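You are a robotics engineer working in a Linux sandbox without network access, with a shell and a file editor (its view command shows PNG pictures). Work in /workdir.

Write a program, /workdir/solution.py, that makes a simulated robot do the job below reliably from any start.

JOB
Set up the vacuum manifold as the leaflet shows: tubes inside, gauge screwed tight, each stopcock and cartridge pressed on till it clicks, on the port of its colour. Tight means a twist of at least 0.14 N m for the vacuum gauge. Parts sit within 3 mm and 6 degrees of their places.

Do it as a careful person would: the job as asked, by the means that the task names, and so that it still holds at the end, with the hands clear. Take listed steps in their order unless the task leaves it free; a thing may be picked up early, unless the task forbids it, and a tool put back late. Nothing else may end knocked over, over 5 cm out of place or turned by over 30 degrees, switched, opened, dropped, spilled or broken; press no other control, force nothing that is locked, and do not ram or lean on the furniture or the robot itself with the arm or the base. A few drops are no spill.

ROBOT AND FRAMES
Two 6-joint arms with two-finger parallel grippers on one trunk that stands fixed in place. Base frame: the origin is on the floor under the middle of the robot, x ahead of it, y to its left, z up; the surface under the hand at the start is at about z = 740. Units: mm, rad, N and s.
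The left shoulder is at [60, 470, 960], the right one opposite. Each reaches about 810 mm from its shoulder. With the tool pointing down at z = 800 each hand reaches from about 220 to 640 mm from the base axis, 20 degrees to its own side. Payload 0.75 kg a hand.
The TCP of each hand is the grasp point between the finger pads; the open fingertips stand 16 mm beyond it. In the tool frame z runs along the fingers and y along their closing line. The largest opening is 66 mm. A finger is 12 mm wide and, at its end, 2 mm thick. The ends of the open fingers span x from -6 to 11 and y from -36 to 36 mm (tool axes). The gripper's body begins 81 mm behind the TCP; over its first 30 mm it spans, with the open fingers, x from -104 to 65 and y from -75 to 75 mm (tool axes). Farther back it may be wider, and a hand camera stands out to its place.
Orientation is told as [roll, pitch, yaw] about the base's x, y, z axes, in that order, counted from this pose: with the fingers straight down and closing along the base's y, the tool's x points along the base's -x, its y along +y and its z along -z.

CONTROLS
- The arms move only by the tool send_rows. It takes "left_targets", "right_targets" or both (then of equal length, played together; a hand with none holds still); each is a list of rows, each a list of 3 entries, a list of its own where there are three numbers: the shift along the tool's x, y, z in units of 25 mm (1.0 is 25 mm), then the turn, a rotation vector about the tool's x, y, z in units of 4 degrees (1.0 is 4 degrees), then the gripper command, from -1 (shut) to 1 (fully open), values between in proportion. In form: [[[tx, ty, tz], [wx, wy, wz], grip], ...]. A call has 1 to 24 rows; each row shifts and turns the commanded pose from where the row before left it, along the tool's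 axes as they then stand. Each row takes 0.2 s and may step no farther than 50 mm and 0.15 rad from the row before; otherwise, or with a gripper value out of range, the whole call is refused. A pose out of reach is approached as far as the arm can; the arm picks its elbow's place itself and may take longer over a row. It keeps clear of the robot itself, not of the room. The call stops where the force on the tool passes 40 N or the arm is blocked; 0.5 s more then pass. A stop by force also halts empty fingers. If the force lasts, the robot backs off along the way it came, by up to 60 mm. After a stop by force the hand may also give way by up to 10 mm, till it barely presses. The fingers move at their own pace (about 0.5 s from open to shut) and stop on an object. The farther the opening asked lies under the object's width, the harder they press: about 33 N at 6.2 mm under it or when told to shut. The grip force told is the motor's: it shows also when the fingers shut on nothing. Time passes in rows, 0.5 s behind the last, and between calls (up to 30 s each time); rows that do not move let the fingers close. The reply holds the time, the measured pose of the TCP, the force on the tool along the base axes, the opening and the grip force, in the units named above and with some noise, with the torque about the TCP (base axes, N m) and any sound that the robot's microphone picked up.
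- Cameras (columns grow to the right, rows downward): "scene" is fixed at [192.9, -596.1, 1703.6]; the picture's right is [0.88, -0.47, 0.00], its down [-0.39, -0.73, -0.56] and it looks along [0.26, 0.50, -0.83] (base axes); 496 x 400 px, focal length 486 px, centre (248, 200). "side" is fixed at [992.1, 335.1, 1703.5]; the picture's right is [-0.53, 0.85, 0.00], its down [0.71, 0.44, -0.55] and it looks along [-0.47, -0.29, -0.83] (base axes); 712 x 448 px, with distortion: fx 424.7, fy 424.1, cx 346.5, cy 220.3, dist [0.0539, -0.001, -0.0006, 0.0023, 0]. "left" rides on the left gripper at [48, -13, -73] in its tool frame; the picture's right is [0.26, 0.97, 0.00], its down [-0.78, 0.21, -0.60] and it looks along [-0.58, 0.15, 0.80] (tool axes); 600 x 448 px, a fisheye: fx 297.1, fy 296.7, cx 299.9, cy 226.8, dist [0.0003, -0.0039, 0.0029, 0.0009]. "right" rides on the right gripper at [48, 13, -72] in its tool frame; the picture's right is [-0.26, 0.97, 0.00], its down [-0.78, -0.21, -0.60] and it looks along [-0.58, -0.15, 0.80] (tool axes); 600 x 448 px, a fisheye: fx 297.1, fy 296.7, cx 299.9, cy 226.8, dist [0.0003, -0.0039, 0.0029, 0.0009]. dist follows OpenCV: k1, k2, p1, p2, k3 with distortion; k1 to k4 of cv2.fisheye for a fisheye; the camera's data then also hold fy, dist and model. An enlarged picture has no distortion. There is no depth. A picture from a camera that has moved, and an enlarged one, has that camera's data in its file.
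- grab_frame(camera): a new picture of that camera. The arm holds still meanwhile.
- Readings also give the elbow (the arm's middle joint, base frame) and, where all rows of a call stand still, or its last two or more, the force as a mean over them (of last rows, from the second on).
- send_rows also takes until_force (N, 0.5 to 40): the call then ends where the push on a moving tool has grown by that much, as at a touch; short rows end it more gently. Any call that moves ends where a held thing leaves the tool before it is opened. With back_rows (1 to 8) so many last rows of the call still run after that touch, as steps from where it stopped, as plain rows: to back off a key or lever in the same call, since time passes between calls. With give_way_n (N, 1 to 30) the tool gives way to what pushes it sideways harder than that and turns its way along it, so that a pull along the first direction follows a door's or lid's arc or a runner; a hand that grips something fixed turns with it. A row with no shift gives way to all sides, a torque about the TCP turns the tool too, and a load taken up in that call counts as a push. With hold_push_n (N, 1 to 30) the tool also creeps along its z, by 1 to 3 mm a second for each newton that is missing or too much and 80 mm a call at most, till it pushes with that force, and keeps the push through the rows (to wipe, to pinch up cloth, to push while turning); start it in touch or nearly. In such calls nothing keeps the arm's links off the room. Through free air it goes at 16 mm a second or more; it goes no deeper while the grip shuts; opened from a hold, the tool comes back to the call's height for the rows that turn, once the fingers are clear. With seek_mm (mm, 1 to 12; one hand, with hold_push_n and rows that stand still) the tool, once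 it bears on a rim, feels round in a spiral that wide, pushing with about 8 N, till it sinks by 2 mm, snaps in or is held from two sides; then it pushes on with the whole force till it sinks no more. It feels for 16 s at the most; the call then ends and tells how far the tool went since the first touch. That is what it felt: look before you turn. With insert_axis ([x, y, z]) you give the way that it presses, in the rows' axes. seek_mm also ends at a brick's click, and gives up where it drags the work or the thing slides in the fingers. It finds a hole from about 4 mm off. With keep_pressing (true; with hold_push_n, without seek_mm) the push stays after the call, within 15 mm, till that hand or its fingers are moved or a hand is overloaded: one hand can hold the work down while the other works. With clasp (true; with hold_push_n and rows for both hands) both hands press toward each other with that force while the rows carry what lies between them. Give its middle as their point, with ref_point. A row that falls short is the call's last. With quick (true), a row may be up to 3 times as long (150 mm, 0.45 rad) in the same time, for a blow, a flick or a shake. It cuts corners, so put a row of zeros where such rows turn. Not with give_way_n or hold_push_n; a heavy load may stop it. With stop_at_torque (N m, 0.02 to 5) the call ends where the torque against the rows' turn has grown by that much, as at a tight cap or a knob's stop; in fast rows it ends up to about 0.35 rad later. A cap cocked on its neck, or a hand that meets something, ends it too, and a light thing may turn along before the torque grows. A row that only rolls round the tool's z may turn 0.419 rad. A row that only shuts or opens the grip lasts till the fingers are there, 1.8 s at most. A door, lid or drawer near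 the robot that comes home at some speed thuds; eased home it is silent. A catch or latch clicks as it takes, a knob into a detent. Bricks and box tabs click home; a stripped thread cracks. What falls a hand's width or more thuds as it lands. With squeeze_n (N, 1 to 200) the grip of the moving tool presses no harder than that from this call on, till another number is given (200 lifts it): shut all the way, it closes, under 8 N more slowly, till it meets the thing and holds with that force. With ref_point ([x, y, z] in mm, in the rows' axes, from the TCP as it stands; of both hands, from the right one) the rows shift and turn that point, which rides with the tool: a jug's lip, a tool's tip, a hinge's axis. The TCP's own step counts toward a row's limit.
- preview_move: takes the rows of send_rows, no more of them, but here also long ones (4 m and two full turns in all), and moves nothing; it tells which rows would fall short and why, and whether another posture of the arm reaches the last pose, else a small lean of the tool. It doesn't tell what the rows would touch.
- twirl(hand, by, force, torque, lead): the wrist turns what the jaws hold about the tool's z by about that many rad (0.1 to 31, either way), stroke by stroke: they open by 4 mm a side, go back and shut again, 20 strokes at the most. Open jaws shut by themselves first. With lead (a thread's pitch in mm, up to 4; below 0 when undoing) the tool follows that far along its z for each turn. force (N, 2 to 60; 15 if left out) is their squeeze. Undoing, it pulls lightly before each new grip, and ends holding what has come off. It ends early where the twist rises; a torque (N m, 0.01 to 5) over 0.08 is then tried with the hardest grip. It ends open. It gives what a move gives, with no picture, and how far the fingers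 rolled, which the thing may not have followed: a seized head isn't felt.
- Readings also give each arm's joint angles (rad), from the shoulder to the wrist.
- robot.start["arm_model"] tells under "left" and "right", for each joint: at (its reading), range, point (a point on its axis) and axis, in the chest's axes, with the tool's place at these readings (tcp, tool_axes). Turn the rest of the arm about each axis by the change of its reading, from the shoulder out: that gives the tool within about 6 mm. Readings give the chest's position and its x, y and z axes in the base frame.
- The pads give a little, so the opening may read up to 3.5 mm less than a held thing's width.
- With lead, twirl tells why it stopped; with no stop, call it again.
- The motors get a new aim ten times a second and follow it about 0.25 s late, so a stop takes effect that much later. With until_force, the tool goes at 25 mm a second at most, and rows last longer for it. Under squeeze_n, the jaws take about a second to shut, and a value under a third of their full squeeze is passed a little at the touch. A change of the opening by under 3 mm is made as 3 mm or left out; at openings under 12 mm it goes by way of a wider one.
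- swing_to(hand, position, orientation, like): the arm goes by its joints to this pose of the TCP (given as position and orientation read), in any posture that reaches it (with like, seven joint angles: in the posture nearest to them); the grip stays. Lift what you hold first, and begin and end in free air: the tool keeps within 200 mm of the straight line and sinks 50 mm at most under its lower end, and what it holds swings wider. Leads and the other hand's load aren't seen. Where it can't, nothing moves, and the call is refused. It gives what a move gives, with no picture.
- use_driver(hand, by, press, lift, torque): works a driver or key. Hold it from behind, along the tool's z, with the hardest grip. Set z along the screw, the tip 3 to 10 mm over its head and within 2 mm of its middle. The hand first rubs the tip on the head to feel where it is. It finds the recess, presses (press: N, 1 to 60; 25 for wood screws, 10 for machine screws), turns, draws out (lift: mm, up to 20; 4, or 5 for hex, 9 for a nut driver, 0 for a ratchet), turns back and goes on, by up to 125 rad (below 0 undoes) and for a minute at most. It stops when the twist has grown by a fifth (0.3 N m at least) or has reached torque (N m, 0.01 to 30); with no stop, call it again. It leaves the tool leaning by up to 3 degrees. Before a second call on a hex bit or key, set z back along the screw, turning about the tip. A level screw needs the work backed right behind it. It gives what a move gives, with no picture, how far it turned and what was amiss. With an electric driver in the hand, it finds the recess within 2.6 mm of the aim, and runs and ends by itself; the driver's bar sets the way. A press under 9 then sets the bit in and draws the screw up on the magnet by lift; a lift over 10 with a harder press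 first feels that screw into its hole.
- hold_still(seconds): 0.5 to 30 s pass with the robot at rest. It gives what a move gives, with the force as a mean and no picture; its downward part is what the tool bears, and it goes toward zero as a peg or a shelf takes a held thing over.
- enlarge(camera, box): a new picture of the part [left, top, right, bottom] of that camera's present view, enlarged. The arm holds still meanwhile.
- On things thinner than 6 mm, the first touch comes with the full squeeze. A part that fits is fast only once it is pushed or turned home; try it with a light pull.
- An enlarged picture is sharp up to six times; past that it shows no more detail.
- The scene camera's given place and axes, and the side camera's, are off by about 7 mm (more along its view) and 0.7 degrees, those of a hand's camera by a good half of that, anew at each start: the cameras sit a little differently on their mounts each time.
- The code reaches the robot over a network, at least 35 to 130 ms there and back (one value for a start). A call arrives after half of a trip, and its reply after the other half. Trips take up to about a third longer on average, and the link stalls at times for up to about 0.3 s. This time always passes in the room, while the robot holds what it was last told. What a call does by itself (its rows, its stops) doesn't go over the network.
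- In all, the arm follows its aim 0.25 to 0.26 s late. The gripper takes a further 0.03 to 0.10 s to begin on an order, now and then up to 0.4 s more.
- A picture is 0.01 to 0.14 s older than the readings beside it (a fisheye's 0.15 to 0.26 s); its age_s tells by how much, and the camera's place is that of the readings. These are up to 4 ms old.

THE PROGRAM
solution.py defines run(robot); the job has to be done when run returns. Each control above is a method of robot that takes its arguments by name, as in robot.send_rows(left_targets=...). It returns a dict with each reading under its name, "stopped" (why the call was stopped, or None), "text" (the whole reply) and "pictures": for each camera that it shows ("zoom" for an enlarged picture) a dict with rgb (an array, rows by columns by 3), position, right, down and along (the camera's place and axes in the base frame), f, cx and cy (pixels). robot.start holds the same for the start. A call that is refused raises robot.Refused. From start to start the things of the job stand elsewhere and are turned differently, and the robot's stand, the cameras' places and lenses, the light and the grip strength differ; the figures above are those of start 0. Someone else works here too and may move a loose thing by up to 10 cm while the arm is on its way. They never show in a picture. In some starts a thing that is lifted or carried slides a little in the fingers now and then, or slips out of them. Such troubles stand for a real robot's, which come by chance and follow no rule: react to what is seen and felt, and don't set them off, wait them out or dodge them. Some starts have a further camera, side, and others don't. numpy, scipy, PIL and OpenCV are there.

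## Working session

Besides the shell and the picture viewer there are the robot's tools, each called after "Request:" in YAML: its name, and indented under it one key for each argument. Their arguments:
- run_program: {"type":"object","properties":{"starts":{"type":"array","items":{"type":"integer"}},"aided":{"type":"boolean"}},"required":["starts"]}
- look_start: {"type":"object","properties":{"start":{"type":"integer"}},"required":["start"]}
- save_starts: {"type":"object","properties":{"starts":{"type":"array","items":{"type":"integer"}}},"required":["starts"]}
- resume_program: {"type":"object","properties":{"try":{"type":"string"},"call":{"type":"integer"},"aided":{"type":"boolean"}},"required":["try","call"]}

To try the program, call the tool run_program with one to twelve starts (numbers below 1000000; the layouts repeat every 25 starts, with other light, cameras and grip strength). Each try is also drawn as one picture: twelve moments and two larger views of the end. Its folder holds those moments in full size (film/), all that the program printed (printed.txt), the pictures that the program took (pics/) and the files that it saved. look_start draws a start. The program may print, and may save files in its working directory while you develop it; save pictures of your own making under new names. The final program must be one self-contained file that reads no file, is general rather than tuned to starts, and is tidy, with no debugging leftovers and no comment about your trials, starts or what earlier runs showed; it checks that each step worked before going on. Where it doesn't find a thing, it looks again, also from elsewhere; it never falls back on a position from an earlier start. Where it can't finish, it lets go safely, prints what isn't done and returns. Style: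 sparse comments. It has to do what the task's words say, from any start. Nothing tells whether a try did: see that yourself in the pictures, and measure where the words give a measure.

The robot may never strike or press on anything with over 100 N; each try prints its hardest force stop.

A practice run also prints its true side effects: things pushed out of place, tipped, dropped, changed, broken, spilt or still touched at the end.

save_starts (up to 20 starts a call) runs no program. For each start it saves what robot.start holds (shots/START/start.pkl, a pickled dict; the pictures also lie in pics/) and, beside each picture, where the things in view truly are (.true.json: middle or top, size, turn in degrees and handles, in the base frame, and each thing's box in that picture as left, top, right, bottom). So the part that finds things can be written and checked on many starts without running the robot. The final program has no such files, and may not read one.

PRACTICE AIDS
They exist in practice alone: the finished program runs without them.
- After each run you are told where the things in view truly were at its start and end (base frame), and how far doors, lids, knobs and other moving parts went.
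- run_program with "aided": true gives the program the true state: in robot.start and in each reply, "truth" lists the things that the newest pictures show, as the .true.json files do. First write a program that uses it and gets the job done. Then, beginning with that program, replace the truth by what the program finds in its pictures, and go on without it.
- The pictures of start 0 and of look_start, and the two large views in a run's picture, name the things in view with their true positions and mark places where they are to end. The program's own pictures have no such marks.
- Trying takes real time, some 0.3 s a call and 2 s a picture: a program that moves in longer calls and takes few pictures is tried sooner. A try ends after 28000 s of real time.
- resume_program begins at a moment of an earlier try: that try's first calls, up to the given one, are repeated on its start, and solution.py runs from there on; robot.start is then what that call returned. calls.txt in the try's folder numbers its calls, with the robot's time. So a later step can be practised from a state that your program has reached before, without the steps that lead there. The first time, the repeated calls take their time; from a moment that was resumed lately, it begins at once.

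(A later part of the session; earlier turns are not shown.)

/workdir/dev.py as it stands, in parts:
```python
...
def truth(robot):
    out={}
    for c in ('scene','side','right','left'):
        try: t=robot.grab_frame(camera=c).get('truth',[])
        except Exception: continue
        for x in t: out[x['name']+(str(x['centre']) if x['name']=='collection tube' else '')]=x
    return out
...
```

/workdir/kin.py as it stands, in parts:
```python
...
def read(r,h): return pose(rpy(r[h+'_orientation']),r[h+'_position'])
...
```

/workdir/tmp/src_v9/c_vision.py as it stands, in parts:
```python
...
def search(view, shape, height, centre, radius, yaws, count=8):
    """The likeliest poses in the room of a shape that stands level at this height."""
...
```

View /workdir/tmp/a.png

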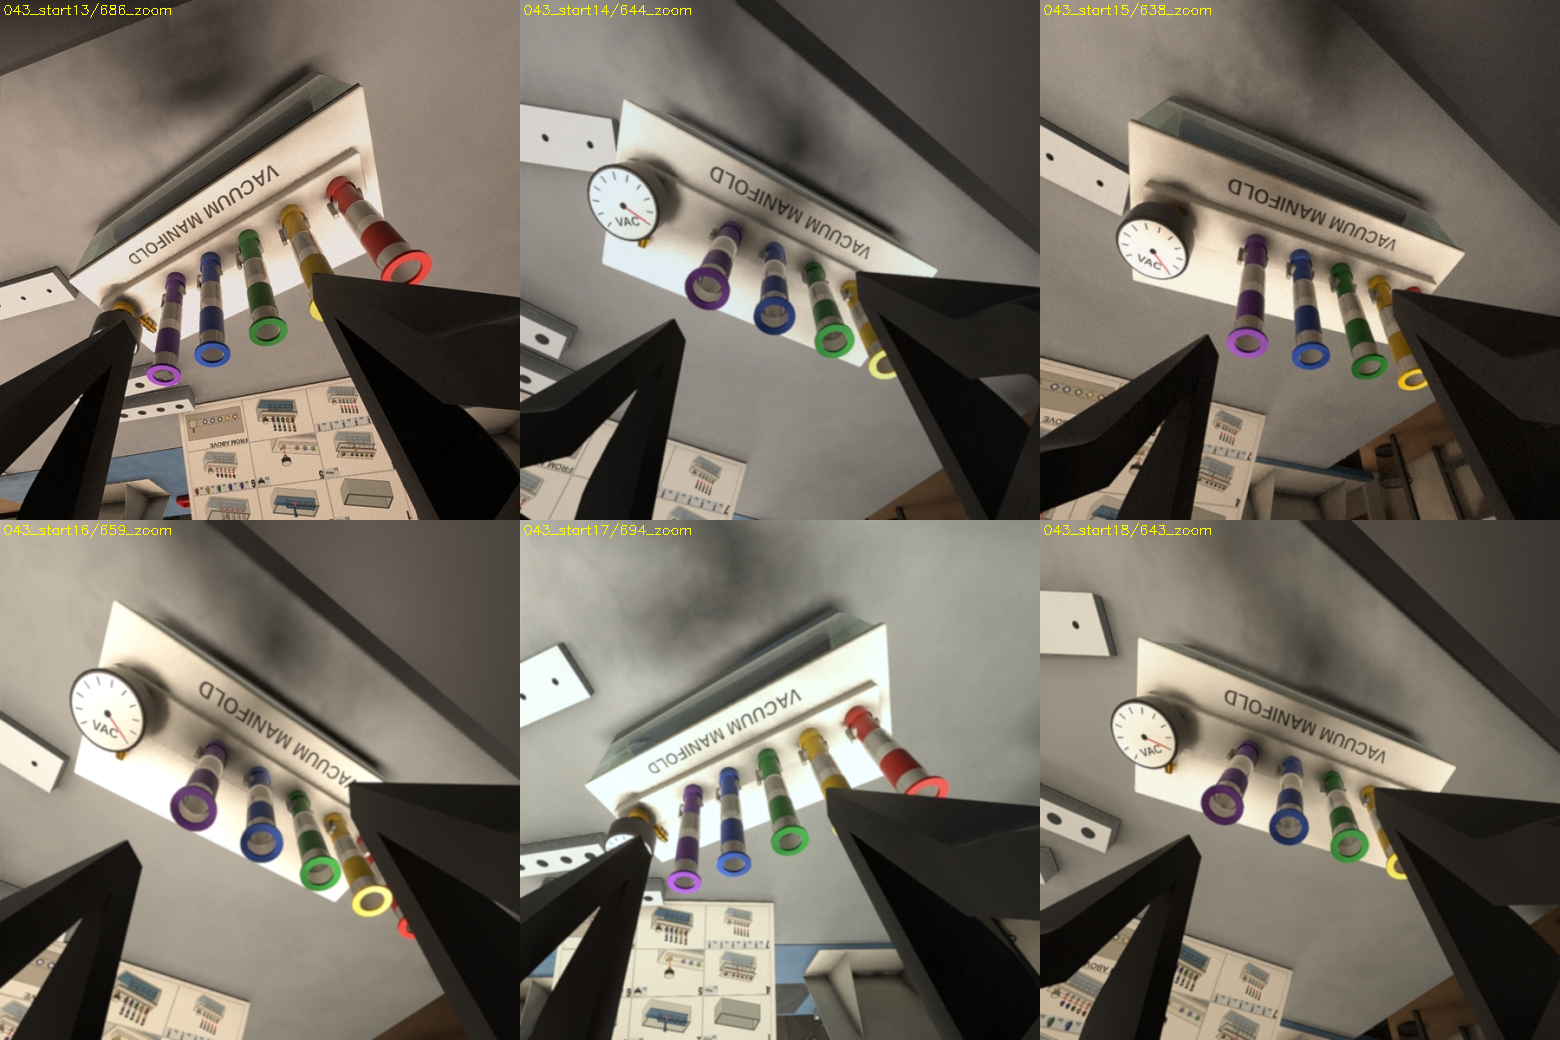

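Request:
run_program:
  starts: [38,39,40,41,42,43,19,20,21,22,23,24]
  aided: false

```text
start 38: the program ran to its end; ended at 1238 s after 595 calls; force stops 0; side effects: none; picture: runs/049_start38/film.png
truly, at the start (base frame, mm): manifold tank middle [481.0, 58.0, 793.0], turned -75.0 degrees; tube carrier middle [466.0, 351.0, 786.0], turned -80.0 degrees; manifold lid middle [635.0, 360.0, 763.0], turned -90.0 degrees; collection tube middle [659.0, -156.0, 787.0], turned -91.0 degrees; collection tube middle [658.0, -196.0, 787.0], turned -91.0 degrees; collection tube middle [657.0, -236.0, 787.0], turned -91.0 degrees; collection tube middle [657.0, -276.0, 787.0], turned -91.0 degrees; collection tube middle [656.0, -316.0, 787.0], turned -91.0 degrees; red stopcock middle [364.0, -304.0, 764.0], turned -89.0 degrees; red cartridge middle [581.0, -280.0, 782.0], turned -86.0 degrees; yellow stopcock middle [365.0, -384.0, 764.0], turned -89.0 degrees; yellow cartridge middle [572.0, -160.0, 782.0], turned -86.0 degrees; green stopcock middle [362.0, -224.0, 764.0], turned -89.0 degrees; green cartridge middle [584.0, -320.0, 782.0], turned -86.0 degrees; blue stopcock middle [363.0, -264.0, 764.0], turned -89.0 degrees; blue cartridge middle [578.0, -240.0, 782.0], turned -86.0 degrees
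truly, at the end (base frame, mm): manifold tank middle [326.0, 21.0, 793.0], turned -74.0 degrees; tube carrier middle [324.0, 22.0, 794.0], turned -74.0 degrees; manifold lid middle [325.0, 21.0, 855.0], turned -74.0 degrees; collection tube middle [320.0, -22.0, 794.0], turned 6.0 degrees; collection tube middle [311.0, 13.0, 794.0], turned -105.0 degrees; collection tube middle [302.0, 47.0, 794.0], turned -8.0 degrees; collection tube middle [293.0, 80.0, 794.0], turned 0.0 degrees; collection tube middle [282.0, 114.0, 794.0], turned -13.0 degrees; red stopcock middle [284.0, 111.0, 887.0], turned -74.0 degrees; red cartridge middle [284.0, 113.0, 933.0], turned -114.0 degrees; yellow stopcock middle [294.0, 78.0, 887.0], turned -76.0 degrees; yellow cartridge middle [293.0, 79.0, 933.0], turned -103.0 degrees; green stopcock middle [303.0, 44.0, 887.0], turned -75.0 degrees; green cartridge middle [303.0, 45.0, 933.0], turned -14.0 degrees; blue stopcock middle [313.0, 10.0, 887.0], turned -74.0 degrees; blue cartridge middle [312.0, 12.0, 933.0], turned -64.0 degrees
The manifold is set up.

start 39: the program ran to its end; ended at 1206 s after 582 calls; force stops 0; side effects: none; picture: runs/049_start39/film.png
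truly, at the start (base frame, mm): manifold tank middle [498.0, 0.0, 793.0], turned -87.0 degrees; tube carrier middle [403.0, 314.0, 786.0], turned -114.0 degrees; manifold lid middle [628.0, 343.0, 763.0], turned -89.0 degrees; collection tube middle [656.0, -163.0, 787.0], turned -97.0 degrees; collection tube middle [652.0, -203.0, 787.0], turned -97.0 degrees; collection tube middle [647.0, -243.0, 787.0], turned -97.0 degrees; collection tube middle [643.0, -283.0, 787.0], turned -97.0 degrees; collection tube middle [638.0, -322.0, 787.0], turned -97.0 degrees; red stopcock middle [356.0, -253.0, 764.0], turned -68.0 degrees; red cartridge middle [558.0, -309.0, 782.0], turned -97.0 degrees; yellow stopcock middle [386.0, -327.0, 764.0], turned -68.0 degrees; yellow cartridge middle [572.0, -190.0, 782.0], turned -97.0 degrees; green stopcock middle [326.0, -179.0, 764.0], turned -68.0 degrees; green cartridge middle [553.0, -349.0, 782.0], turned -97.0 degrees; blue stopcock middle [341.0, -216.0, 764.0], turned -68.0 degrees; blue cartridge middle [563.0, -270.0, 782.0], turned -97.0 degrees
truly, at the end (base frame, mm): manifold tank middle [303.0, 7.0, 793.0], turned -85.0 degrees; tube carrier middle [302.0, 6.0, 794.0], turned -85.0 degrees; manifold lid middle [302.0, 6.0, 855.0], turned -85.0 degrees; collection tube middle [291.0, -34.0, 794.0], turned 5.0 degrees; collection tube middle [287.0, 1.0, 794.0], turned -105.0 degrees; collection tube middle [284.0, 36.0, 794.0], turned 3.0 degrees; collection tube middle [282.0, 70.0, 794.0], turned -12.0 degrees; collection tube middle [279.0, 105.0, 794.0], turned -25.0 degrees; red stopcock middle [279.0, 103.0, 887.0], turned -86.0 degrees; red cartridge middle [279.0, 105.0, 933.0], turned -115.0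 degrees; yellow stopcock middle [282.0, 68.0, 887.0], turned -87.0 degrees; yellow cartridge middle [282.0, 70.0, 933.0], turned -104.0 degrees; green stopcock middle [285.0, 33.0, 887.0], turned -86.0 degrees; green cartridge middle [285.0, 35.0, 933.0], turned -25.0 degrees; blue stopcock middle [288.0, -2.0, 887.0], turned -85.0 degrees; blue cartridge middle [288.0, 0.0, 933.0], turned -29.0 degrees
The manifold is set up.

start 40: the program ran to its end; ended at 1210 s after 596 calls; force stops 0; side effects: none; picture: runs/049_start40/film.png
truly, at the start (base frame, mm): manifold tank middle [531.0, 49.0, 793.0], turned -108.0 degrees; tube carrier middle [455.0, 362.0, 786.0], turned -69.0 degrees; manifold lid middle [628.0, 361.0, 763.0], turned -93.0 degrees; collection tube middle [694.0, -260.0, 787.0], turned -106.0 degrees; collection tube middle [683.0, -298.0, 787.0], turned -106.0 degrees; collection tube middle [672.0, -337.0, 787.0], turned -106.0 degrees; collection tube middle [661.0, -375.0, 787.0], turned -106.0 degrees; collection tube middle [651.0, -414.0, 787.0], turned -106.0 degrees; red stopcock middle [382.0, -181.0, 764.0], turned -93.0 degrees; red cartridge middle [543.0, -385.0, 782.0], turned -91.0 degrees; yellow stopcock middle [379.0, -261.0, 764.0], turned -93.0 degrees; yellow cartridge middle [545.0, -265.0, 782.0], turned -91.0 degrees; green stopcock middle [386.0, -101.0, 764.0], turned -93.0 degrees; green cartridge middle [543.0, -425.0, 782.0], turned -91.0 degrees; blue stopcock middle [384.0, -141.0, 764.0], turned -93.0 degrees; blue cartridge middle [544.0, -345.0, 782.0], turned -91.0 degrees
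truly, at the end (base frame, mm): manifold tank middle [323.0, 79.0, 793.0], turned -79.0 degrees; tube carrier middle [322.0, 80.0, 794.0], turned -79.0 degrees; manifold lid middle [322.0, 79.0, 855.0], turned -80.0 degrees; collection tube middle [315.0, 39.0, 794.0], turned -31.0 degrees; collection tube middle [308.0, 73.0, 794.0], turned -99.0 degrees; collection tube middle [303.0, 106.0, 794.0], turned -34.0 degrees; collection tube middle [295.0, 142.0, 794.0], turned -35.0 degrees; collection tube middle [289.0, 176.0, 794.0], turned -49.0 degrees; red stopcock middle [290.0, 173.0, 887.0], turned -80.0 degrees; red cartridge middle [289.0, 175.0, 933.0], turned -109.0 degrees; yellow stopcock middle [296.0, 139.0, 887.0], turned -79.0 degrees; yellow cartridge middle [296.0, 141.0, 933.0], turned 1.0 degrees; green stopcock middle [302.0, 104.0, 887.0], turned -79.0 degrees; green cartridge middle [302.0, 106.0, 933.0], turned -71.0 degrees; blue stopcock middle [309.0, 70.0, 887.0], turned -80.0 degrees; blue cartridge middle [308.0, 72.0, 933.0], turned -81.0 degrees
The manifold is set up.

start 41: the program ran to its end; ended at 1317 s after 627 calls; force stops 0; side effects: none; picture: runs/049_start41/film.png
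truly, at the start (base frame, mm): manifold tank middle [499.0, 64.0, 793.0], turned -113.0 degrees; tube carrier middle [445.0, 381.0, 786.0], turned -81.0 degrees; manifold lid middle [622.0, 374.0, 763.0], turned -89.0 degrees; collection tube middle [649.0, -135.0, 787.0], turned -91.0 degrees; collection tube middle [649.0, -175.0, 787.0], turned -91.0 degrees; collection tube middle [648.0, -215.0, 787.0], turned -91.0 degrees; collection tube middle [648.0, -255.0, 787.0], turned -91.0 degrees; collection tube middle [647.0, -295.0, 787.0], turned -91.0 degrees; red stopcock middle [412.0, -272.0, 764.0], turned -99.0 degrees; red cartridge middle [582.0, -385.0, 782.0], turned -90.0 degrees; yellow stopcock middle [400.0, -351.0, 764.0], turned -99.0 degrees; yellow cartridge middle [582.0, -265.0, 782.0], turned -90.0 degrees; green stopcock middle [424.0, -193.0, 764.0], turned -99.0 degrees; green cartridge middle [581.0, -425.0, 782.0], turned -90.0 degrees; blue stopcock middle [418.0, -232.0, 764.0], turned -99.0 degrees; blue cartridge middle [582.0, -345.0, 782.0], turned -90.0 degrees
truly, at the end (base frame, mm): manifold tank middle [302.0, 7.0, 793.0], turned -90.0 degrees; tube carrier middle [302.0, 8.0, 794.0], turned -90.0 degrees; manifold lid middle [302.0, 7.0, 855.0], turned -91.0 degrees; collection tube middle [287.0, -32.0, 794.0], turned -3.0 degrees; collection tube middle [288.0, 3.0, 794.0], turned -122.0 degrees; collection tube middle [288.0, 38.0, 794.0], turned -13.0 degrees; collection tube middle [288.0, 73.0, 794.0], turned -18.0 degrees; collection tube middle [288.0, 109.0, 794.0], turned -10.0 degrees; red stopcock middle [287.0, 105.0, 887.0], turned -91.0 degrees; red cartridge middle [287.0, 107.0, 933.0], turned -111.0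 degrees; yellow stopcock middle [287.0, 70.0, 887.0], turned -92.0 degrees; yellow cartridge middle [287.0, 72.0, 933.0], turned 8.0 degrees; green stopcock middle [287.0, 35.0, 887.0], turned -91.0 degrees; green cartridge middle [287.0, 37.0, 933.0], turned -3.0 degrees; blue stopcock middle [286.0, 0.0, 887.0], turned -91.0 degrees; blue cartridge middle [286.0, 2.0, 933.0], turned -70.0 degrees
The manifold is set up.

start 42: the program ran to its end; ended at 1229 s after 601 calls; force stops 0; side effects: none; picture: runs/049_start42/film.png
truly, at the start (base frame, mm): manifold tank middle [464.0, 48.0, 793.0], turned -64.0 degrees; tube carrier middle [460.0, 379.0, 786.0], turned -74.0 degrees; manifold lid middle [626.0, 366.0, 763.0], turned -87.0 degrees; collection tube middle [656.0, -113.0, 787.0], turned -89.0 degrees; collection tube middle [657.0, -153.0, 787.0], turned -89.0 degrees; collection tube middle [658.0, -193.0, 787.0], turned -89.0 degrees; collection tube middle [658.0, -232.0, 787.0], turned -89.0 degrees; collection tube middle [659.0, -272.0, 787.0], turned -89.0 degrees; red stopcock middle [351.0, -227.0, 764.0], turned -67.0 degrees; red cartridge middle [579.0, -302.0, 782.0], turned -77.0 degrees; yellow stopcock middle [382.0, -301.0, 764.0], turned -67.0 degrees; yellow cartridge middle [551.0, -185.0, 782.0], turned -77.0 degrees; green stopcock middle [320.0, -153.0, 764.0], turned -67.0 degrees; green cartridge middle [588.0, -341.0, 782.0], turned -77.0 degrees; blue stopcock middle [336.0, -190.0, 764.0], turned -67.0 degrees; blue cartridge middle [570.0, -263.0, 782.0], turned -77.0 degrees
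truly, at the end (base frame, mm): manifold tank middle [353.0, 27.0, 793.0], turned -61.0 degrees; tube carrier middle [353.0, 26.0, 794.0], turned -61.0 degrees; manifold lid middle [353.0, 27.0, 855.0], turned -61.0 degrees; collection tube middle [361.0, -16.0, 794.0], turned -81.0 degrees; collection tube middle [343.0, 15.0, 794.0], turned -90.0 degrees; collection tube middle [326.0, 45.0, 794.0], turned 16.0 degrees; collection tube middle [308.0, 76.0, 794.0], turned -77.0 degrees; collection tube middle [291.0, 106.0, 794.0], turned -30.0 degrees; red stopcock middle [292.0, 106.0, 887.0], turned -62.0 degrees; red cartridge middle [291.0, 107.0, 933.0], turned -111.0 degrees; yellow stopcock middle [309.0, 75.0, 887.0], turned -63.0 degrees; yellow cartridge middle [308.0, 77.0, 933.0], turned 9.0 degrees; green stopcock middle [326.0, 45.0, 887.0], turned -62.0 degrees; green cartridge middle [325.0, 46.0, 933.0], turned 18.0 degrees; blue stopcock middle [343.0, 14.0, 887.0], turned -61.0 degrees; blue cartridge middle [342.0, 15.0, 933.0], turned -50.0 degrees
The manifold is set up.

start 43: the program ran to its end; ended at 1210 s after 584 calls; force stops 0; side effects: none; picture: runs/049_start43/film.png
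truly, at the start (base frame, mm): manifold tank middle [510.0, 26.0, 793.0], turned -84.0 degrees; tube carrier middle [454.0, 321.0, 786.0], turned -70.0 degrees; manifold lid middle [635.0, 360.0, 763.0], turned -90.0 degrees; collection tube middle [662.0, -242.0, 787.0], turned -69.0 degrees; collection tube middle [676.0, -280.0, 787.0], turned -69.0 degrees; collection tube middle [690.0, -317.0, 787.0], turned -69.0 degrees; collection tube middle [704.0, -355.0, 787.0], turned -69.0 degrees; collection tube middle [718.0, -392.0, 787.0], turned -69.0 degrees; red stopcock middle [375.0, -286.0, 764.0], turned -61.0 degrees; red cartridge middle [551.0, -291.0, 782.0], turned -91.0 degrees; yellow stopcock middle [414.0, -356.0, 764.0], turned -61.0 degrees; yellow cartridge middle [554.0, -171.0, 782.0], turned -91.0 degrees; green stopcock middle [337.0, -215.0, 764.0], turned -61.0 degrees; green cartridge middle [550.0, -331.0, 782.0], turned -91.0 degrees; blue stopcock middle [356.0, -251.0, 764.0], turned -61.0 degrees; blue cartridge middle [552.0, -251.0, 782.0], turned -91.0 degrees
truly, at the end (base frame, mm): manifold tank middle [330.0, 11.0, 793.0], turned -79.0 degrees; tube carrier middle [330.0, 10.0, 794.0], turned -79.0 degrees; manifold lid middle [329.0, 10.0, 855.0], turned -79.0 degrees; collection tube middle [324.0, -32.0, 794.0], turned 20.0 degrees; collection tube middle [317.0, 2.0, 794.0], turned -79.0 degrees; collection tube middle [310.0, 36.0, 794.0], turned 28.0 degrees; collection tube middle [303.0, 71.0, 794.0], turned 31.0 degrees; collection tube middle [297.0, 105.0, 794.0], turned 30.0 degrees; red stopcock middle [296.0, 104.0, 887.0], turned -81.0 degrees; red cartridge middle [296.0, 105.0, 933.0], turned -110.0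 degrees; yellow stopcock middle [302.0, 69.0, 887.0], turned -81.0 degrees; yellow cartridge middle [302.0, 71.0, 933.0], turned -108.0 degrees; green stopcock middle [309.0, 35.0, 887.0], turned -81.0 degrees; green cartridge middle [309.0, 37.0, 933.0], turned -50.0 degrees; blue stopcock middle [315.0, 1.0, 887.0], turned -80.0 degrees; blue cartridge middle [315.0, 2.0, 933.0], turned -80.0 degrees
The manifold is set up.

start 19: the program ran to its end; ended at 1252 s after 622 calls; force stops 0; side effects: none; picture: runs/049_start19/film.png
truly, at the start (base frame, mm): manifold tank middle [519.0, 52.0, 793.0], turned -106.0 degrees; tube carrier middle [443.0, 358.0, 786.0], turned -96.0 degrees; manifold lid middle [628.0, 363.0, 763.0], turned -88.0 degrees; collection tube middle [652.0, -153.0, 787.0], turned -96.0 degrees; collection tube middle [648.0, -192.0, 787.0], turned -96.0 degrees; collection tube middle [643.0, -232.0, 787.0], turned -96.0 degrees; collection tube middle [639.0, -272.0, 787.0], turned -96.0 degrees; collection tube middle [635.0, -312.0, 787.0], turned -96.0 degrees; red stopcock middle [464.0, -241.0, 764.0], turned -87.0 degrees; red cartridge middle [543.0, -324.0, 782.0], turned -91.0 degrees; yellow stopcock middle [468.0, -321.0, 764.0], turned -87.0 degrees; yellow cartridge middle [544.0, -204.0, 782.0], turned -91.0 degrees; green stopcock middle [460.0, -161.0, 764.0], turned -87.0 degrees; green cartridge middle [542.0, -364.0, 782.0], turned -91.0 degrees; blue stopcock middle [462.0, -201.0, 764.0], turned -87.0 degrees; blue cartridge middle [543.0, -284.0, 782.0], turned -91.0 degrees
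truly, at the end (base frame, mm): manifold tank middle [322.0, 8.0, 793.0], turned -86.0 degrees; tube carrier middle [323.0, 9.0, 794.0], turned -86.0 degrees; manifold lid middle [323.0, 8.0, 855.0], turned -86.0 degrees; collection tube middle [312.0, -32.0, 794.0], turned -6.0 degrees; collection tube middle [309.0, 3.0, 794.0], turned -117.0 degrees; collection tube middle [306.0, 38.0, 794.0], turned -6.0 degrees; collection tube middle [303.0, 73.0, 794.0], turned 4.0 degrees; collection tube middle [301.0, 108.0, 794.0], turned -16.0 degrees; red stopcock middle [301.0, 105.0, 887.0], turned -87.0 degrees; red cartridge middle [301.0, 106.0, 933.0], turned -116.0 degrees; yellow stopcock middle [304.0, 70.0, 887.0], turned -88.0 degrees; yellow cartridge middle [304.0, 71.0, 933.0], turned -104.0 degrees; green stopcock middle [306.0, 35.0, 887.0], turned -87.0 degrees; green cartridge middle [307.0, 36.0, 933.0], turned -4.0 degrees; blue stopcock middle [309.0, 0.0, 887.0], turned -87.0 degrees; blue cartridge middle [309.0, 2.0, 933.0], turned -78.0 degrees
The manifold is set up.

start 20: the program ran to its end; ended at 1399 s after 681 calls; force stops 0; side effects: none; picture: runs/049_start20/film.png
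truly, at the start (base frame, mm): manifold tank middle [525.0, 44.0, 793.0], turned -80.0 degrees; tube carrier middle [457.0, 372.0, 786.0], turned -106.0 degrees; manifold lid middle [635.0, 360.0, 763.0], turned -90.0 degrees; collection tube middle [677.0, -227.0, 787.0], turned -95.0 degrees; collection tube middle [674.0, -267.0, 787.0], turned -95.0 degrees; collection tube middle [671.0, -307.0, 787.0], turned -95.0 degrees; collection tube middle [668.0, -347.0, 787.0], turned -95.0 degrees; collection tube middle [665.0, -387.0, 787.0], turned -95.0 degrees; red stopcock middle [376.0, -268.0, 764.0], turned -85.0 degrees; red cartridge middle [556.0, -347.0, 782.0], turned -101.0 degrees; yellow stopcock middle [383.0, -347.0, 764.0], turned -85.0 degrees; yellow cartridge middle [578.0, -229.0, 782.0], turned -101.0 degrees; green stopcock middle [370.0, -188.0, 764.0], turned -85.0 degrees; green cartridge middle [548.0, -387.0, 782.0], turned -101.0 degrees; blue stopcock middle [373.0, -228.0, 764.0], turned -85.0 degrees; blue cartridge middle [563.0, -308.0, 782.0], turned -101.0 degrees
truly, at the end (base frame, mm): manifold tank middle [332.0, 26.0, 793.0], turned -75.0 degrees; tube carrier middle [333.0, 25.0, 794.0], turned -75.0 degrees; manifold lid middle [331.0, 25.0, 855.0], turned -75.0 degrees; collection tube middle [330.0, -18.0, 794.0], turned 1.0 degrees; collection tube middle [319.0, 16.0, 794.0], turned -90.0 degrees; collection tube middle [310.0, 49.0, 794.0], turned -4.0 degrees; collection tube middle [301.0, 84.0, 794.0], turned 5.0 degrees; collection tube middle [292.0, 117.0, 794.0], turned -15.0 degrees; red stopcock middle [291.0, 116.0, 887.0], turned -75.0 degrees; red cartridge middle [291.0, 118.0, 933.0], turned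 -115.0 degrees; yellow stopcock middle [300.0, 82.0, 887.0], turned -76.0 degrees; yellow cartridge middle [300.0, 84.0, 933.0], turned -103.0 degrees; green stopcock middle [309.0, 49.0, 887.0], turned -75.0 degrees; green cartridge middle [309.0, 50.0, 933.0], turned -86.0 degrees; blue stopcock middle [319.0, 15.0, 887.0], turned -75.0 degrees; blue cartridge middle [318.0, 16.0, 933.0], turned -85.0 degrees
Trying again: the tank cannot be drawn near
The manifold is set up.

start 21: the program ran to its end; ended at 1227 s after 579 calls; force stops 0; side effects: none; picture: runs/049_start21/film.png
truly, at the start (base frame, mm): manifold tank middle [478.0, 69.0, 793.0], turned -75.0 degrees; tube carrier middle [443.0, 374.0, 786.0], turned -88.0 degrees; manifold lid middle [629.0, 363.0, 763.0], turned -88.0 degrees; collection tube middle [693.0, -248.0, 787.0], turned -108.0 degrees; collection tube middle [680.0, -286.0, 787.0], turned -108.0 degrees; collection tube middle [668.0, -324.0, 787.0], turned -108.0 degrees; collection tube middle [655.0, -362.0, 787.0], turned -108.0 degrees; collection tube middle [642.0, -400.0, 787.0], turned -108.0 degrees; red stopcock middle [400.0, -282.0, 764.0], turned -104.0 degrees; red cartridge middle [569.0, -275.0, 782.0], turned -92.0 degrees; yellow stopcock middle [381.0, -360.0, 764.0], turned -104.0 degrees; yellow cartridge middle [574.0, -155.0, 782.0], turned -92.0 degrees; green stopcock middle [418.0, -204.0, 764.0], turned -104.0 degrees; green cartridge middle [568.0, -315.0, 782.0], turned -92.0 degrees; blue stopcock middle [409.0, -243.0, 764.0], turned -104.0 degrees; blue cartridge middle [571.0, -235.0, 782.0], turned -92.0 degrees
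truly, at the end (base frame, mm): manifold tank middle [330.0, 20.0, 793.0], turned -76.0 degrees; tube carrier middle [331.0, 21.0, 794.0], turned -75.0 degrees; manifold lid middle [330.0, 19.0, 855.0], turned -76.0 degrees; collection tube middle [327.0, -22.0, 794.0], turned -15.0 degrees; collection tube middle [318.0, 13.0, 794.0], turned -106.0 degrees; collection tube middle [309.0, 47.0, 794.0], turned -15.0 degrees; collection tube middle [299.0, 81.0, 794.0], turned -6.0 degrees; collection tube middle [290.0, 113.0, 794.0], turned -26.0 degrees; red stopcock middle [291.0, 110.0, 887.0], turned -75.0 degrees; red cartridge middle [290.0, 112.0, 933.0], turned -115.0 degrees; yellow stopcock middle [299.0, 76.0, 887.0], turned -76.0 degrees; yellow cartridge middle [299.0, 78.0, 933.0], turned -105.0 degrees; green stopcock middle [308.0, 42.0, 887.0], turned -75.0 degrees; green cartridge middle [308.0, 44.0, 933.0], turned -14.0 degrees; blue stopcock middle [317.0, 8.0, 887.0], turned -75.0 degrees; blue cartridge middle [316.0, 10.0, 933.0], turned -65.0 degrees
The manifold is set up.

start 22: the program ran to its end; ended at 1261 s after 628 calls; force stops 0; side effects: none; picture: runs/049_start22/film.png
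truly, at the start (base frame, mm): manifold tank middle [528.0, 58.0, 793.0], turned -74.0 degrees; tube carrier middle [436.0, 342.0, 786.0], turned -96.0 degrees; manifold lid middle [642.0, 392.0, 763.0], turned -87.0 degrees; collection tube middle [663.0, -259.0, 787.0], turned -92.0 degrees; collection tube middle [662.0, -299.0, 787.0], turned -92.0 degrees; collection tube middle [661.0, -339.0, 787.0], turned -92.0 degrees; collection tube middle [659.0, -379.0, 787.0], turned -92.0 degrees; collection tube middle [658.0, -419.0, 787.0], turned -92.0 degrees; red stopcock middle [410.0, -273.0, 764.0], turned -108.0 degrees; red cartridge middle [568.0, -325.0, 782.0], turned -98.0 degrees; yellow stopcock middle [385.0, -349.0, 764.0], turned -108.0 degrees; yellow cartridge middle [584.0, -206.0, 782.0], turned -98.0 degrees; green stopcock middle [434.0, -197.0, 764.0], turned -108.0 degrees; green cartridge middle [562.0, -365.0, 782.0], turned -98.0 degrees; blue stopcock middle [422.0, -235.0, 764.0], turned -108.0 degrees; blue cartridge middle [573.0, -286.0, 782.0], turned -98.0 degrees
truly, at the end (base frame, mm): manifold tank middle [334.0, 21.0, 793.0], turned -75.0 degrees; tube carrier middle [334.0, 22.0, 794.0], turned -75.0 degrees; manifold lid middle [333.0, 19.0, 855.0], turned -75.0 degrees; collection tube middle [330.0, -21.0, 794.0], turned -96.0 degrees; collection tube middle [321.0, 12.0, 794.0], turned -103.0 degrees; collection tube middle [312.0, 47.0, 794.0], turned 5.0 degrees; collection tube middle [303.0, 80.0, 794.0], turned 0.0 degrees; collection tube middle [294.0, 115.0, 794.0], turned -15.0 degrees; red stopcock middle [294.0, 111.0, 887.0], turned -75.0 degrees; red cartridge middle [293.0, 112.0, 933.0], turned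 -116.0 degrees; yellow stopcock middle [303.0, 77.0, 887.0], turned -75.0 degrees; yellow cartridge middle [302.0, 78.0, 933.0], turned -104.0 degrees; green stopcock middle [312.0, 43.0, 887.0], turned -75.0 degrees; green cartridge middle [311.0, 45.0, 933.0], turned -46.0 degrees; blue stopcock middle [321.0, 9.0, 887.0], turned -75.0 degrees; blue cartridge middle [320.0, 11.0, 933.0], turned -75.0 degrees
The manifold is set up.

start 23: the program ran to its end; ended at 1250 s after 610 calls; force stops 0; side effects: none; picture: runs/049_start23/film.png
truly, at the start (base frame, mm): manifold tank middle [478.0, 72.0, 793.0], turned -69.0 degrees; tube carrier middle [443.0, 359.0, 786.0], turned -94.0 degrees; manifold lid middle [627.0, 375.0, 763.0], turned -92.0 degrees; collection tube middle [662.0, -246.0, 787.0], turned -67.0 degrees; collection tube middle [677.0, -283.0, 787.0], turned -67.0 degrees; collection tube middle [693.0, -320.0, 787.0], turned -67.0 degrees; collection tube middle [708.0, -357.0, 787.0], turned -67.0 degrees; collection tube middle [724.0, -394.0, 787.0], turned -67.0 degrees; red stopcock middle [383.0, -283.0, 764.0], turned -116.0 degrees; red cartridge middle [583.0, -297.0, 782.0], turned -86.0 degrees; yellow stopcock middle [348.0, -355.0, 764.0], turned -116.0 degrees; yellow cartridge middle [573.0, -178.0, 782.0], turned -86.0 degrees; green stopcock middle [418.0, -211.0, 764.0], turned -116.0 degrees; green cartridge middle [586.0, -337.0, 782.0], turned -86.0 degrees; blue stopcock middle [401.0, -247.0, 764.0], turned -116.0 degrees; blue cartridge middle [579.0, -257.0, 782.0], turned -86.0 degrees
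truly, at the end (base frame, mm): manifold tank middle [359.0, 30.0, 793.0], turned -61.0 degrees; tube carrier middle [359.0, 31.0, 794.0], turned -61.0 degrees; manifold lid middle [359.0, 30.0, 855.0], turned -61.0 degrees; collection tube middle [366.0, -13.0, 794.0], turned -61.0 degrees; collection tube middle [348.0, 19.0, 794.0], turned -46.0 degrees; collection tube middle [332.0, 49.0, 794.0], turned -50.0 degrees; collection tube middle [314.0, 79.0, 794.0], turned -47.0 degrees; collection tube middle [297.0, 111.0, 794.0], turned 45.0 degrees; red stopcock middle [298.0, 109.0, 887.0], turned -61.0 degrees; red cartridge middle [297.0, 110.0, 933.0], turned -111.0 degrees; yellow stopcock middle [315.0, 78.0, 887.0], turned -61.0 degrees; yellow cartridge middle [314.0, 79.0, 933.0], turned -89.0 degrees; green stopcock middle [332.0, 47.0, 887.0], turned -61.0 degrees; green cartridge middle [332.0, 49.0, 933.0], turned 1.0 degrees; blue stopcock middle [349.0, 17.0, 887.0], turned -61.0 degrees; blue cartridge middle [348.0, 18.0, 933.0], turned -51.0 degrees
The manifold is set up.

start 24: the program ran to its end; ended at 525 s after 261 calls; force stops 0; side effects: none; picture: runs/049_start24/film.png
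truly, at the start (base frame, mm): manifold tank middle [509.0, 47.0, 793.0], turned -93.0 degrees; tube carrier middle [428.0, 326.0, 786.0], turned -102.0 degrees; manifold lid middle [622.0, 361.0, 763.0], turned -92.0 degrees; collection tube middle [737.0, -236.0, 787.0], turned -124.0 degrees; collection tube middle [715.0, -269.0, 787.0], turned -124.0 degrees; collection tube middle [693.0, -303.0, 787.0], turned -124.0 degrees; collection tube middle [671.0, -336.0, 787.0], turned -124.0 degrees; collection tube middle [648.0, -369.0, 787.0], turned -124.0 degrees; red stopcock middle [380.0, -207.0, 764.0], turned -66.0 degrees; red cartridge middle [561.0, -336.0, 782.0], turned -93.0 degrees; yellow stopcock middle [413.0, -280.0, 764.0], turned -66.0 degrees; yellow cartridge middle [568.0, -216.0, 782.0], turned -93.0 degrees; green stopcock middle [348.0, -134.0, 764.0], turned -66.0 degrees; green cartridge middle [559.0, -376.0, 782.0], turned -93.0 degrees; blue stopcock middle [364.0, -170.0, 764.0], turned -66.0 degrees; blue cartridge middle [564.0, -296.0, 782.0], turned -93.0 degrees
truly, at the end (base frame, mm): manifold tank middle [371.0, 27.0, 793.0], turned -61.0 degrees; tube carrier middle [370.0, 27.0, 794.0], turned -61.0 degrees; manifold lid middle [710.0, 395.0, 763.0], turned -92.0 degrees; collection tube middle [376.0, -15.0, 794.0], turned -3.0 degrees; collection tube middle [359.0, 15.0, 794.0], turned -111.0 degrees; collection tube middle [342.0, 46.0, 794.0], turned -110.0 degrees; collection tube middle [325.0, 76.0, 794.0], turned -111.0 degrees; collection tube middle [308.0, 108.0, 794.0], turned -50.0 degrees; red stopcock middle [380.0, -207.0, 764.0], turned -66.0 degrees; red cartridge middle [561.0, -336.0, 782.0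], turned -93.0 degrees; yellow stopcock middle [413.0, -280.0, 764.0], turned -66.0 degrees; yellow cartridge middle [568.0, -216.0, 782.0], turned -93.0 degrees; green stopcock middle [348.0, -134.0, 764.0], turned -66.0 degrees; green cartridge middle [559.0, -376.0, 782.0], turned -93.0 degrees; blue stopcock middle [364.0, -170.0, 764.0], turned -66.0 degrees; blue cartridge middle [564.0, -296.0, 782.0], turned -93.0 degrees
Trying again: the left hand cannot reach [689. 407. 820.]
Trying again: the left hand cannot reach [689. 407. 820.]
Trying again: the left hand cannot reach [689. 407. 820.]
Trying again: the left hand cannot reach [689. 407. 820.]
Stopped: the left hand cannot reach [689. 407. 820.]. Not done: lid, gauge, stopcock 1, stopcock 2, stopcock 3, stopcock 4, stopcock 5, cartridge 1, cartridge 2, cartridge 3, cartridge 4, cartridge 5, last check
```

View /workdir/runs/049_start24/film.png

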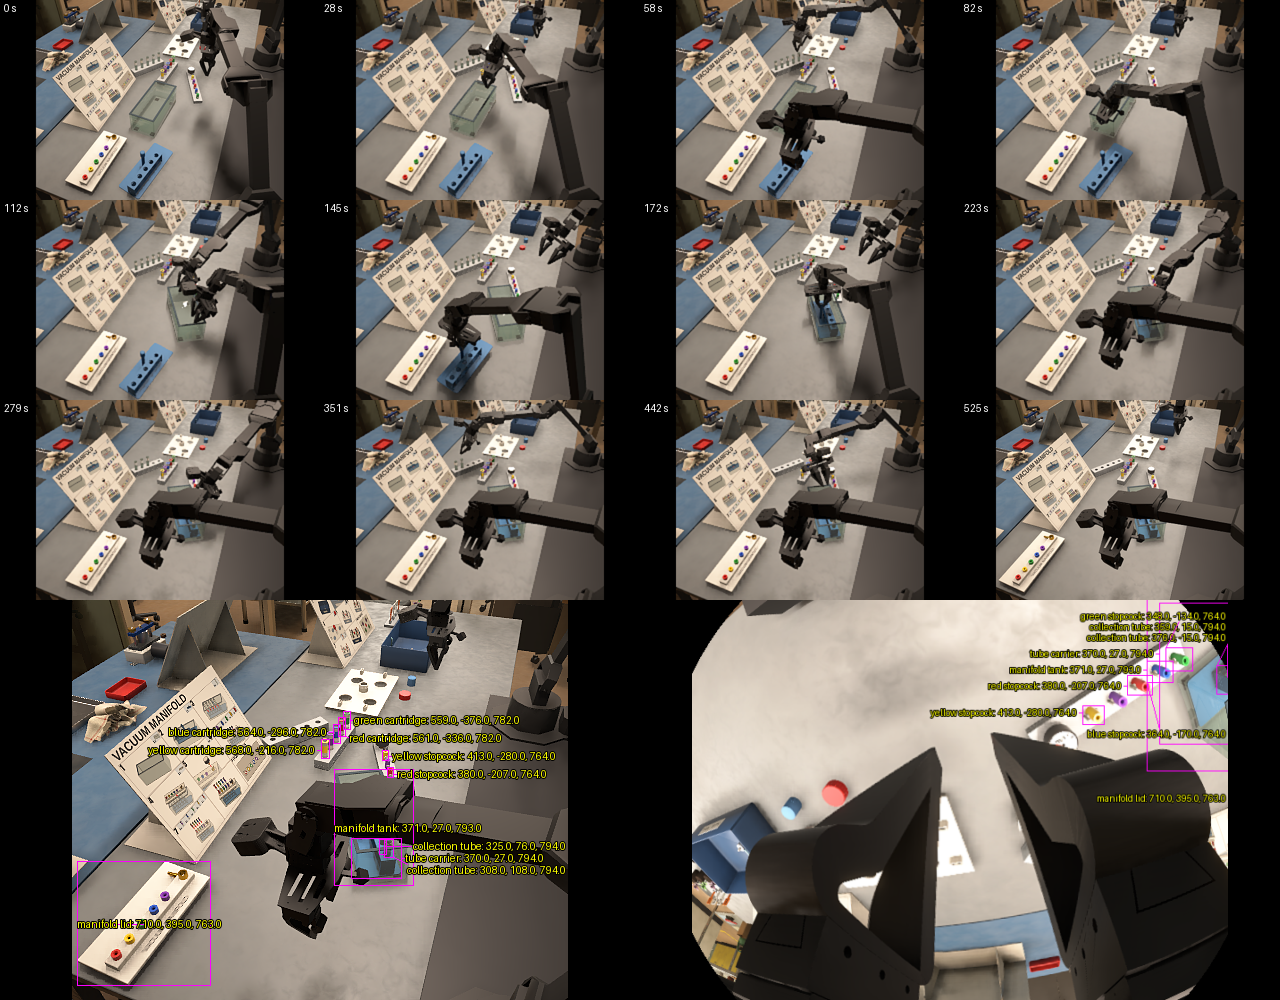

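```bash
cd /workdir && cat > tmp/moved.py <<'EOF'
import glob,json,re,numpy as np,os
seen=set()
for f in sorted(glob.glob('runs/*/truth.txt')):
    d=os.path.dirname(f); st=d.split('start')[-1]
    if not os.path.exists(d+'/log.txt'): continue
    log=open(d+'/log.txt').read()
    if '===== prepare' not in log: continue
    def grabbed(step):
        i=log.find('===== '+step)
        if i<0: return 10**6
        m=re.search(r"\[(\d+)\] jaws \[\('\w+', 0\.0",log[i:]); return int(m[1]) if m else 10**6
    lim={'manifold tank':grabbed('draw_tank'),'tube carrier':grabbed('put_carrier'),'manifold lid':grabbed('put_lid'),'red cartridge':grabbed('put_cartridge:0'),'red stopcock':grabbed('put_cock:0'),'vacuum gauge':grabbed('put_gauge')}
    last={}
    for l in open(f):
        n,t=json.loads(l)
        for x in t:
            k=x['name']
            if k in lim and n<lim[k]:
                c=np.array(x['centre'])
                if k in last and np.linalg.norm(c-last[k][0])>12: print(d[5:],k,'call',n,'of',lim[k],last[k][0][:2],'->',c[:2],'d',(c-last[k][0])[:2].round(),'yaw',last[k][1],x['yaw'])
                last[k]=c,x['yaw']
EOF
python3 tmp/moved.py; ls runs/*/truth.txt | wc -l; cat src/b_shapes.py | sed -n 1,400p | grep -n -E "^[A-Z_, ]+ =|^def |^class " 
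```

```text
026_start8 manifold lid call 225 of 234 [626. 365.] -> [570. 286.] d [-56. -79.] yaw -91.0 -89.0
026_start9 manifold lid call 268 of 281 [621. 379.] -> [549. 387.] d [-72.   8.] yaw -88.0 -96.0
029_start28 tube carrier call 64 of 76 [401. 353.] -> [398. 407.] d [-3. 54.] yaw -109.0 -112.0
029_start32 tube carrier call 37 of 70 [379. 297.] -> [394. 386.] d [15. 89.] yaw -68.0 -66.0
029_start6 manifold tank call 37 of 58 [513.  50.] -> [570.  22.] d [ 57. -28.] yaw -95.0 -96.0
030_start35 manifold tank call 37 of 59 [538.  40.] -> [467.  80.] d [-71.  40.] yaw -101.0 -106.0
030_start36 manifold tank call 37 of 59 [458.  19.] -> [555.  30.] d [97. 11.] yaw -92.0 -87.0
034_start61 manifold tank call 37 of 58 [458.  19.] -> [543.   0.] d [ 85. -19.] yaw -92.0 -91.0
041_start110 manifold tank call 34 of 61 [538.  40.] -> [596.   6.] d [ 58. -34.] yaw -101.0 -101.0
78
3:class Shape:
111:def finger_edges(gap):
122:FINGER = [(16, -5, 5, 0, 2.2), (-25, -19.7, 13.2, 4, 19.9), (-33, -22.6, 25, 5, 30), (-72, -36, 25, 8.8, 34)]
125:def finger_corners(gap, side, cuts):
129:def hand_solids(gap):
136:def hand_points(gap, lens):
147:PORTS = [(-100.0 + 35 * i, -15.0) for i in range(5)]
148:GAUGE_PORT = (100.0, -15.0)
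149:PORT_TOP = 47.0
150:RIM = 105.0
151:TANK_FLOOR = 8.0
152:LID_PLUG = 13.0
153:HOLE_TOP = 51.0
154:KNOB = (0.0, 18.0, 77.0)
155:KNOB_TOP = (0.0, 18.0, 83.0)
156:BAR = (-3.0, -15.2, 29.0)
159:def tank_shape():
168:def carrier_shape():
180:def lid_shape():
188:def rack_shape(x0, x1, height):
193:class Kind:
203:SLOTS = [-80.0, -40.0, 0.0, 40.0, 80.0]
204:TUBE = Kind('tube', Shape(1.5).faint(0.4).drum(0, 85, 8, glass=True).flank(8, 62, 8).rod(62, 78.2, 8).flank(78.2, 85, 8)
206:LEVER = Shape().box(8.9, 12.2, -1.65, 1.65, 8.6, 28.4).hull(
208:STOPCOCK = Kind('stopcock', Shape(1.2).rod(9, 35, 7).drum(0, 9, 2).add(LEVER), 35, 7, 25, SLOTS, 7, (33, 5.5, True))
209:CARTRIDGE = Kind('cartridge', Shape(1.5).rod(39, 61, 7.85).rod(73, 75, 10.45).ring(75, 6.7)
211:GAUGE = Kind('gauge', Shape(1.5).rod(23, 42.2, 20).ring(43.4, 18).drum(21, 43.4, 18).faint(0.5).ring(21, 18)
```

```bash
cd /workdir && sed -n 111,186p src/b_shapes.py; grep -n "def tool" -A14 src/a_geometry.py; grep -n "def pinch" -A8 src/*.py; sed -n 30,175p runs/049_start20/calls.txt | awk '{printf "%s:%d%s ", $1,$2,substr($4,1,1)}'
```

```text
def finger_edges(gap):
    shape = Shape(1.3)
    for side in (1, -1):
        y = side * gap / 2
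        shape.line((4, y, 16), (-4, y, 16))
        shape.line((5.25, y + side * 3.04, 14), (13.2, y + side * 19.9, -25))
        shape.line((-5.45, y + side * 0.09, 14), (-25.15, y + side * 5.61, -40))
    return shape


# Cuts through a finger: z, least and greatest x, inner and outer y beyond half the opening.
FINGER = [(16, -5, 5, 0, 2.2), (-25, -19.7, 13.2, 4, 19.9), (-33, -22.6, 25, 5, 30), (-72, -36, 25, 8.8, 34)]


def finger_corners(gap, side, cuts):
    return [(x, side * (gap / 2 + y), z) for z, x0, x1, y0, y1 in cuts for x in (x0, x1) for y in (y0, y1)]


def hand_solids(gap):
    shape = Shape().box(-100, -10, -100, 100, -130, -69)
    for side, i in itertools.product((1, -1), range(len(FINGER) - 1)):
        shape.hull(finger_corners(gap, side, FINGER[i:i + 2]))
    return shape


def hand_points(gap, lens):
    """Points on the outside of a gripper with its cameras."""
    cuts = [np.array(a) + (np.array(b) - a) * t
            for a, b, n in zip(FINGER, FINGER[1:], (8, 1, 3)) for t in np.arange(n + 1) / n]
    fingers = finger_corners(gap, 1, cuts) + finger_corners(gap, -1, cuts)
    body = list(itertools.product((-30, 0, 30), np.linspace(-75, 75, 7), (-81, -111)))
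    housing = list(itertools.product((-104, -70), (-25, 0, 25), (-95, -140)))
    camera = lens + np.array(list(itertools.product((-12, 3, 18), (-14, 0, 14), (7, -18))))
    return np.vstack([fingers, body, housing, camera])


PORTS = [(-100.0 + 35 * i, -15.0) for i in range(5)]
GAUGE_PORT = (100.0, -15.0)
PORT_TOP = 47.0
RIM = 105.0
TANK_FLOOR = 8.0
LID_PLUG = 13.0
HOLE_TOP = 51.0
KNOB = (0.0, 18.0, 77.0)
KNOB_TOP = (0.0, 18.0, 83.0)
BAR = (-3.0, -15.2, 29.0)


def tank_shape():
    shape = Shape().rect(-130, 130, -58, 58, RIM).rect(-121.4, 121.4, -49.1, 49.1, RIM).faint(0.5)
    for a, b in itertools.product((-110, 110), (-40, 40)):
        shape.rect(a - 10, a + 10, b - 10, b + 10, 1.5)
    for wall in ((-130, -122, -58, 58), (122, 130, -58, 58), (-130, 130, -58, -50), (-130, 130, 50, 58)):
        shape.box(*wall, 0, RIM, glass=True).box(*wall, RIM - 2, RIM)
    return shape


def carrier_shape():
    shape = Shape().rect(-119, 119, -47, 47, 4, corner=9).box(-119, 119, -47, 47, 0, 4)
    for x, y in PORTS:
        shape.ring(HOLE_TOP, 8.7, x, y)
    block = (-117, 57, -31, 1)
    shape.rect(*block, HOLE_TOP).box(*block, 4, HOLE_TOP).faint(0.6).posts(*block, 4, HOLE_TOP)
    shape.faint(0.3).rect(*block, 24.3).rect(-119, 119, -47, 47, 1.8, corner=9).faint(0.6)
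    x, y = KNOB[:2]
    shape.flank(4, 66, 6, x, y).drum(4, 70, 6, x, y).flank(70, 89.5, 9, x, y).drum(70, 89.5, 9, x, y)
    return shape.ring(92, 6.5, x, y).drum(89, 92, 6.5, x, y)


def lid_shape():
    shape = Shape().rect(-130, 130, -58, 58, 21, corner=4).box(-130, 130, -58, 58, LID_PLUG, 21)
    for (x, y), outer, inner in zip(PORTS + [GAUGE_PORT], [8.4] * 5 + [9.9], [4.6] * 5 + [6.6]):
        shape.faint(1.0).rod(36, PORT_TOP, outer, x, y).faint(0.5).ring(PORT_TOP, inner, x, y)
    bar = (-114.5, 120, -29.9, -0.5)
    return shape.rect(*bar, 36, corner=3).box(*bar, 21, 36).box(-121, 121, -49, 49, 0, LID_PLUG)

92:def tool(heading, tilt, position=(0, 0, 0)):
93-    """A tool pose whose fingers lean from straight down toward the heading."""
94-    return pose(rot([0, 0, np.radians(heading)]) @ rot([0, -np.radians(tilt), 0]) @ DOWN, position)
95-
96-
97-def between(A, B, share):
98-    turn = rotvec(A[:3, :3].T @ B[:3, :3])
99-    return pose(A[:3, :3] @ rot(turn * share), A[:3, 3] + (B[:3, 3] - A[:3, 3]) * share)
100-
101-
102-def nearly(T, angles):
103-    """The turn of the pose T, tipped by these angles about its x and y."""
104-    return [pose(T[:3, :3] @ rot([a, b, 0]), [0, 0, 0]) for a, b in itertools.product(angles, repeat=2)]
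105-
106-
src/g_handling.py:7:def pinch(heading, tilt, point):
src/g_handling.py-8-    """The tool's pose that pinches this point."""
src/g_handling.py-9-    return tool(heading, tilt, point) @ shift(z=-PINCH)
src/g_handling.py-10-
src/g_handling.py-11-
src/g_handling.py-12-class Handling(Skills):
src/g_handling.py-13-    """Taking things, checking how they sit in the fingers, and setting them into others."""
src/g_handling.py-14-
src/g_handling.py-15-    @staticmethod
30:56g 31:61s 32:61e 33:67s 34:67e 35:73s 36:79s 37:79e 38:81s 39:84s 40:84e 41:85s 42:87s 43:88s 44:93s 45:93e 46:96s 47:96e 48:98s 49:101s 50:103s 51:108s 52:112s 53:112e 54:117s 55:117e 56:120s 57:122s 58:122e 59:124s 60:125s 61:130s 62:130e 63:133s 64:133e 65:135s 66:138s 67:140s 68:145s 69:149s 70:149e 71:153s 72:153e 73:155s 74:158s 75:158e 76:159s 77:164s 78:164e 79:168s 80:168e 81:170s 82:172s 83:174s 84:180s 85:183s 86:183e 87:188s 88:188e 89:190s 90:192s 91:192e 92:194s 93:195s 94:200s 95:200e 96:204s 97:204e 98:206s 99:208s 100:210s 101:215s 102:219s 103:219e 104:221s 105:222s 106:226s 107:226e 108:228s 109:230s 110:230e 111:232s 112:233s 113:238s 114:238e 115:242s 116:242e 117:244s 118:246s 119:248s 120:254s 121:257s 122:257e 123:262s 124:262e 125:264s 126:266s 127:266e 128:267s 129:269s 130:274s 131:274e 132:275s 133:278s 134:278e 135:279s 136:281s 137:282s 138:283s 139:285s 140:291s 141:296s 142:297s 143:299s 144:301s 145:303s 146:308s 147:312s 148:312e 149:319s 150:322s 151:322e 152:324s 153:326s 154:326e 155:328s 156:329s 157:330s 158:332s 159:334s 160:334e 161:339s 162:345s 163:346s 164:346e 165:347e 166:349s 167:350s 168:350e 169:353s 170:358s 171:358e 172:362s 173:365s 174:367s 175:368s 
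```

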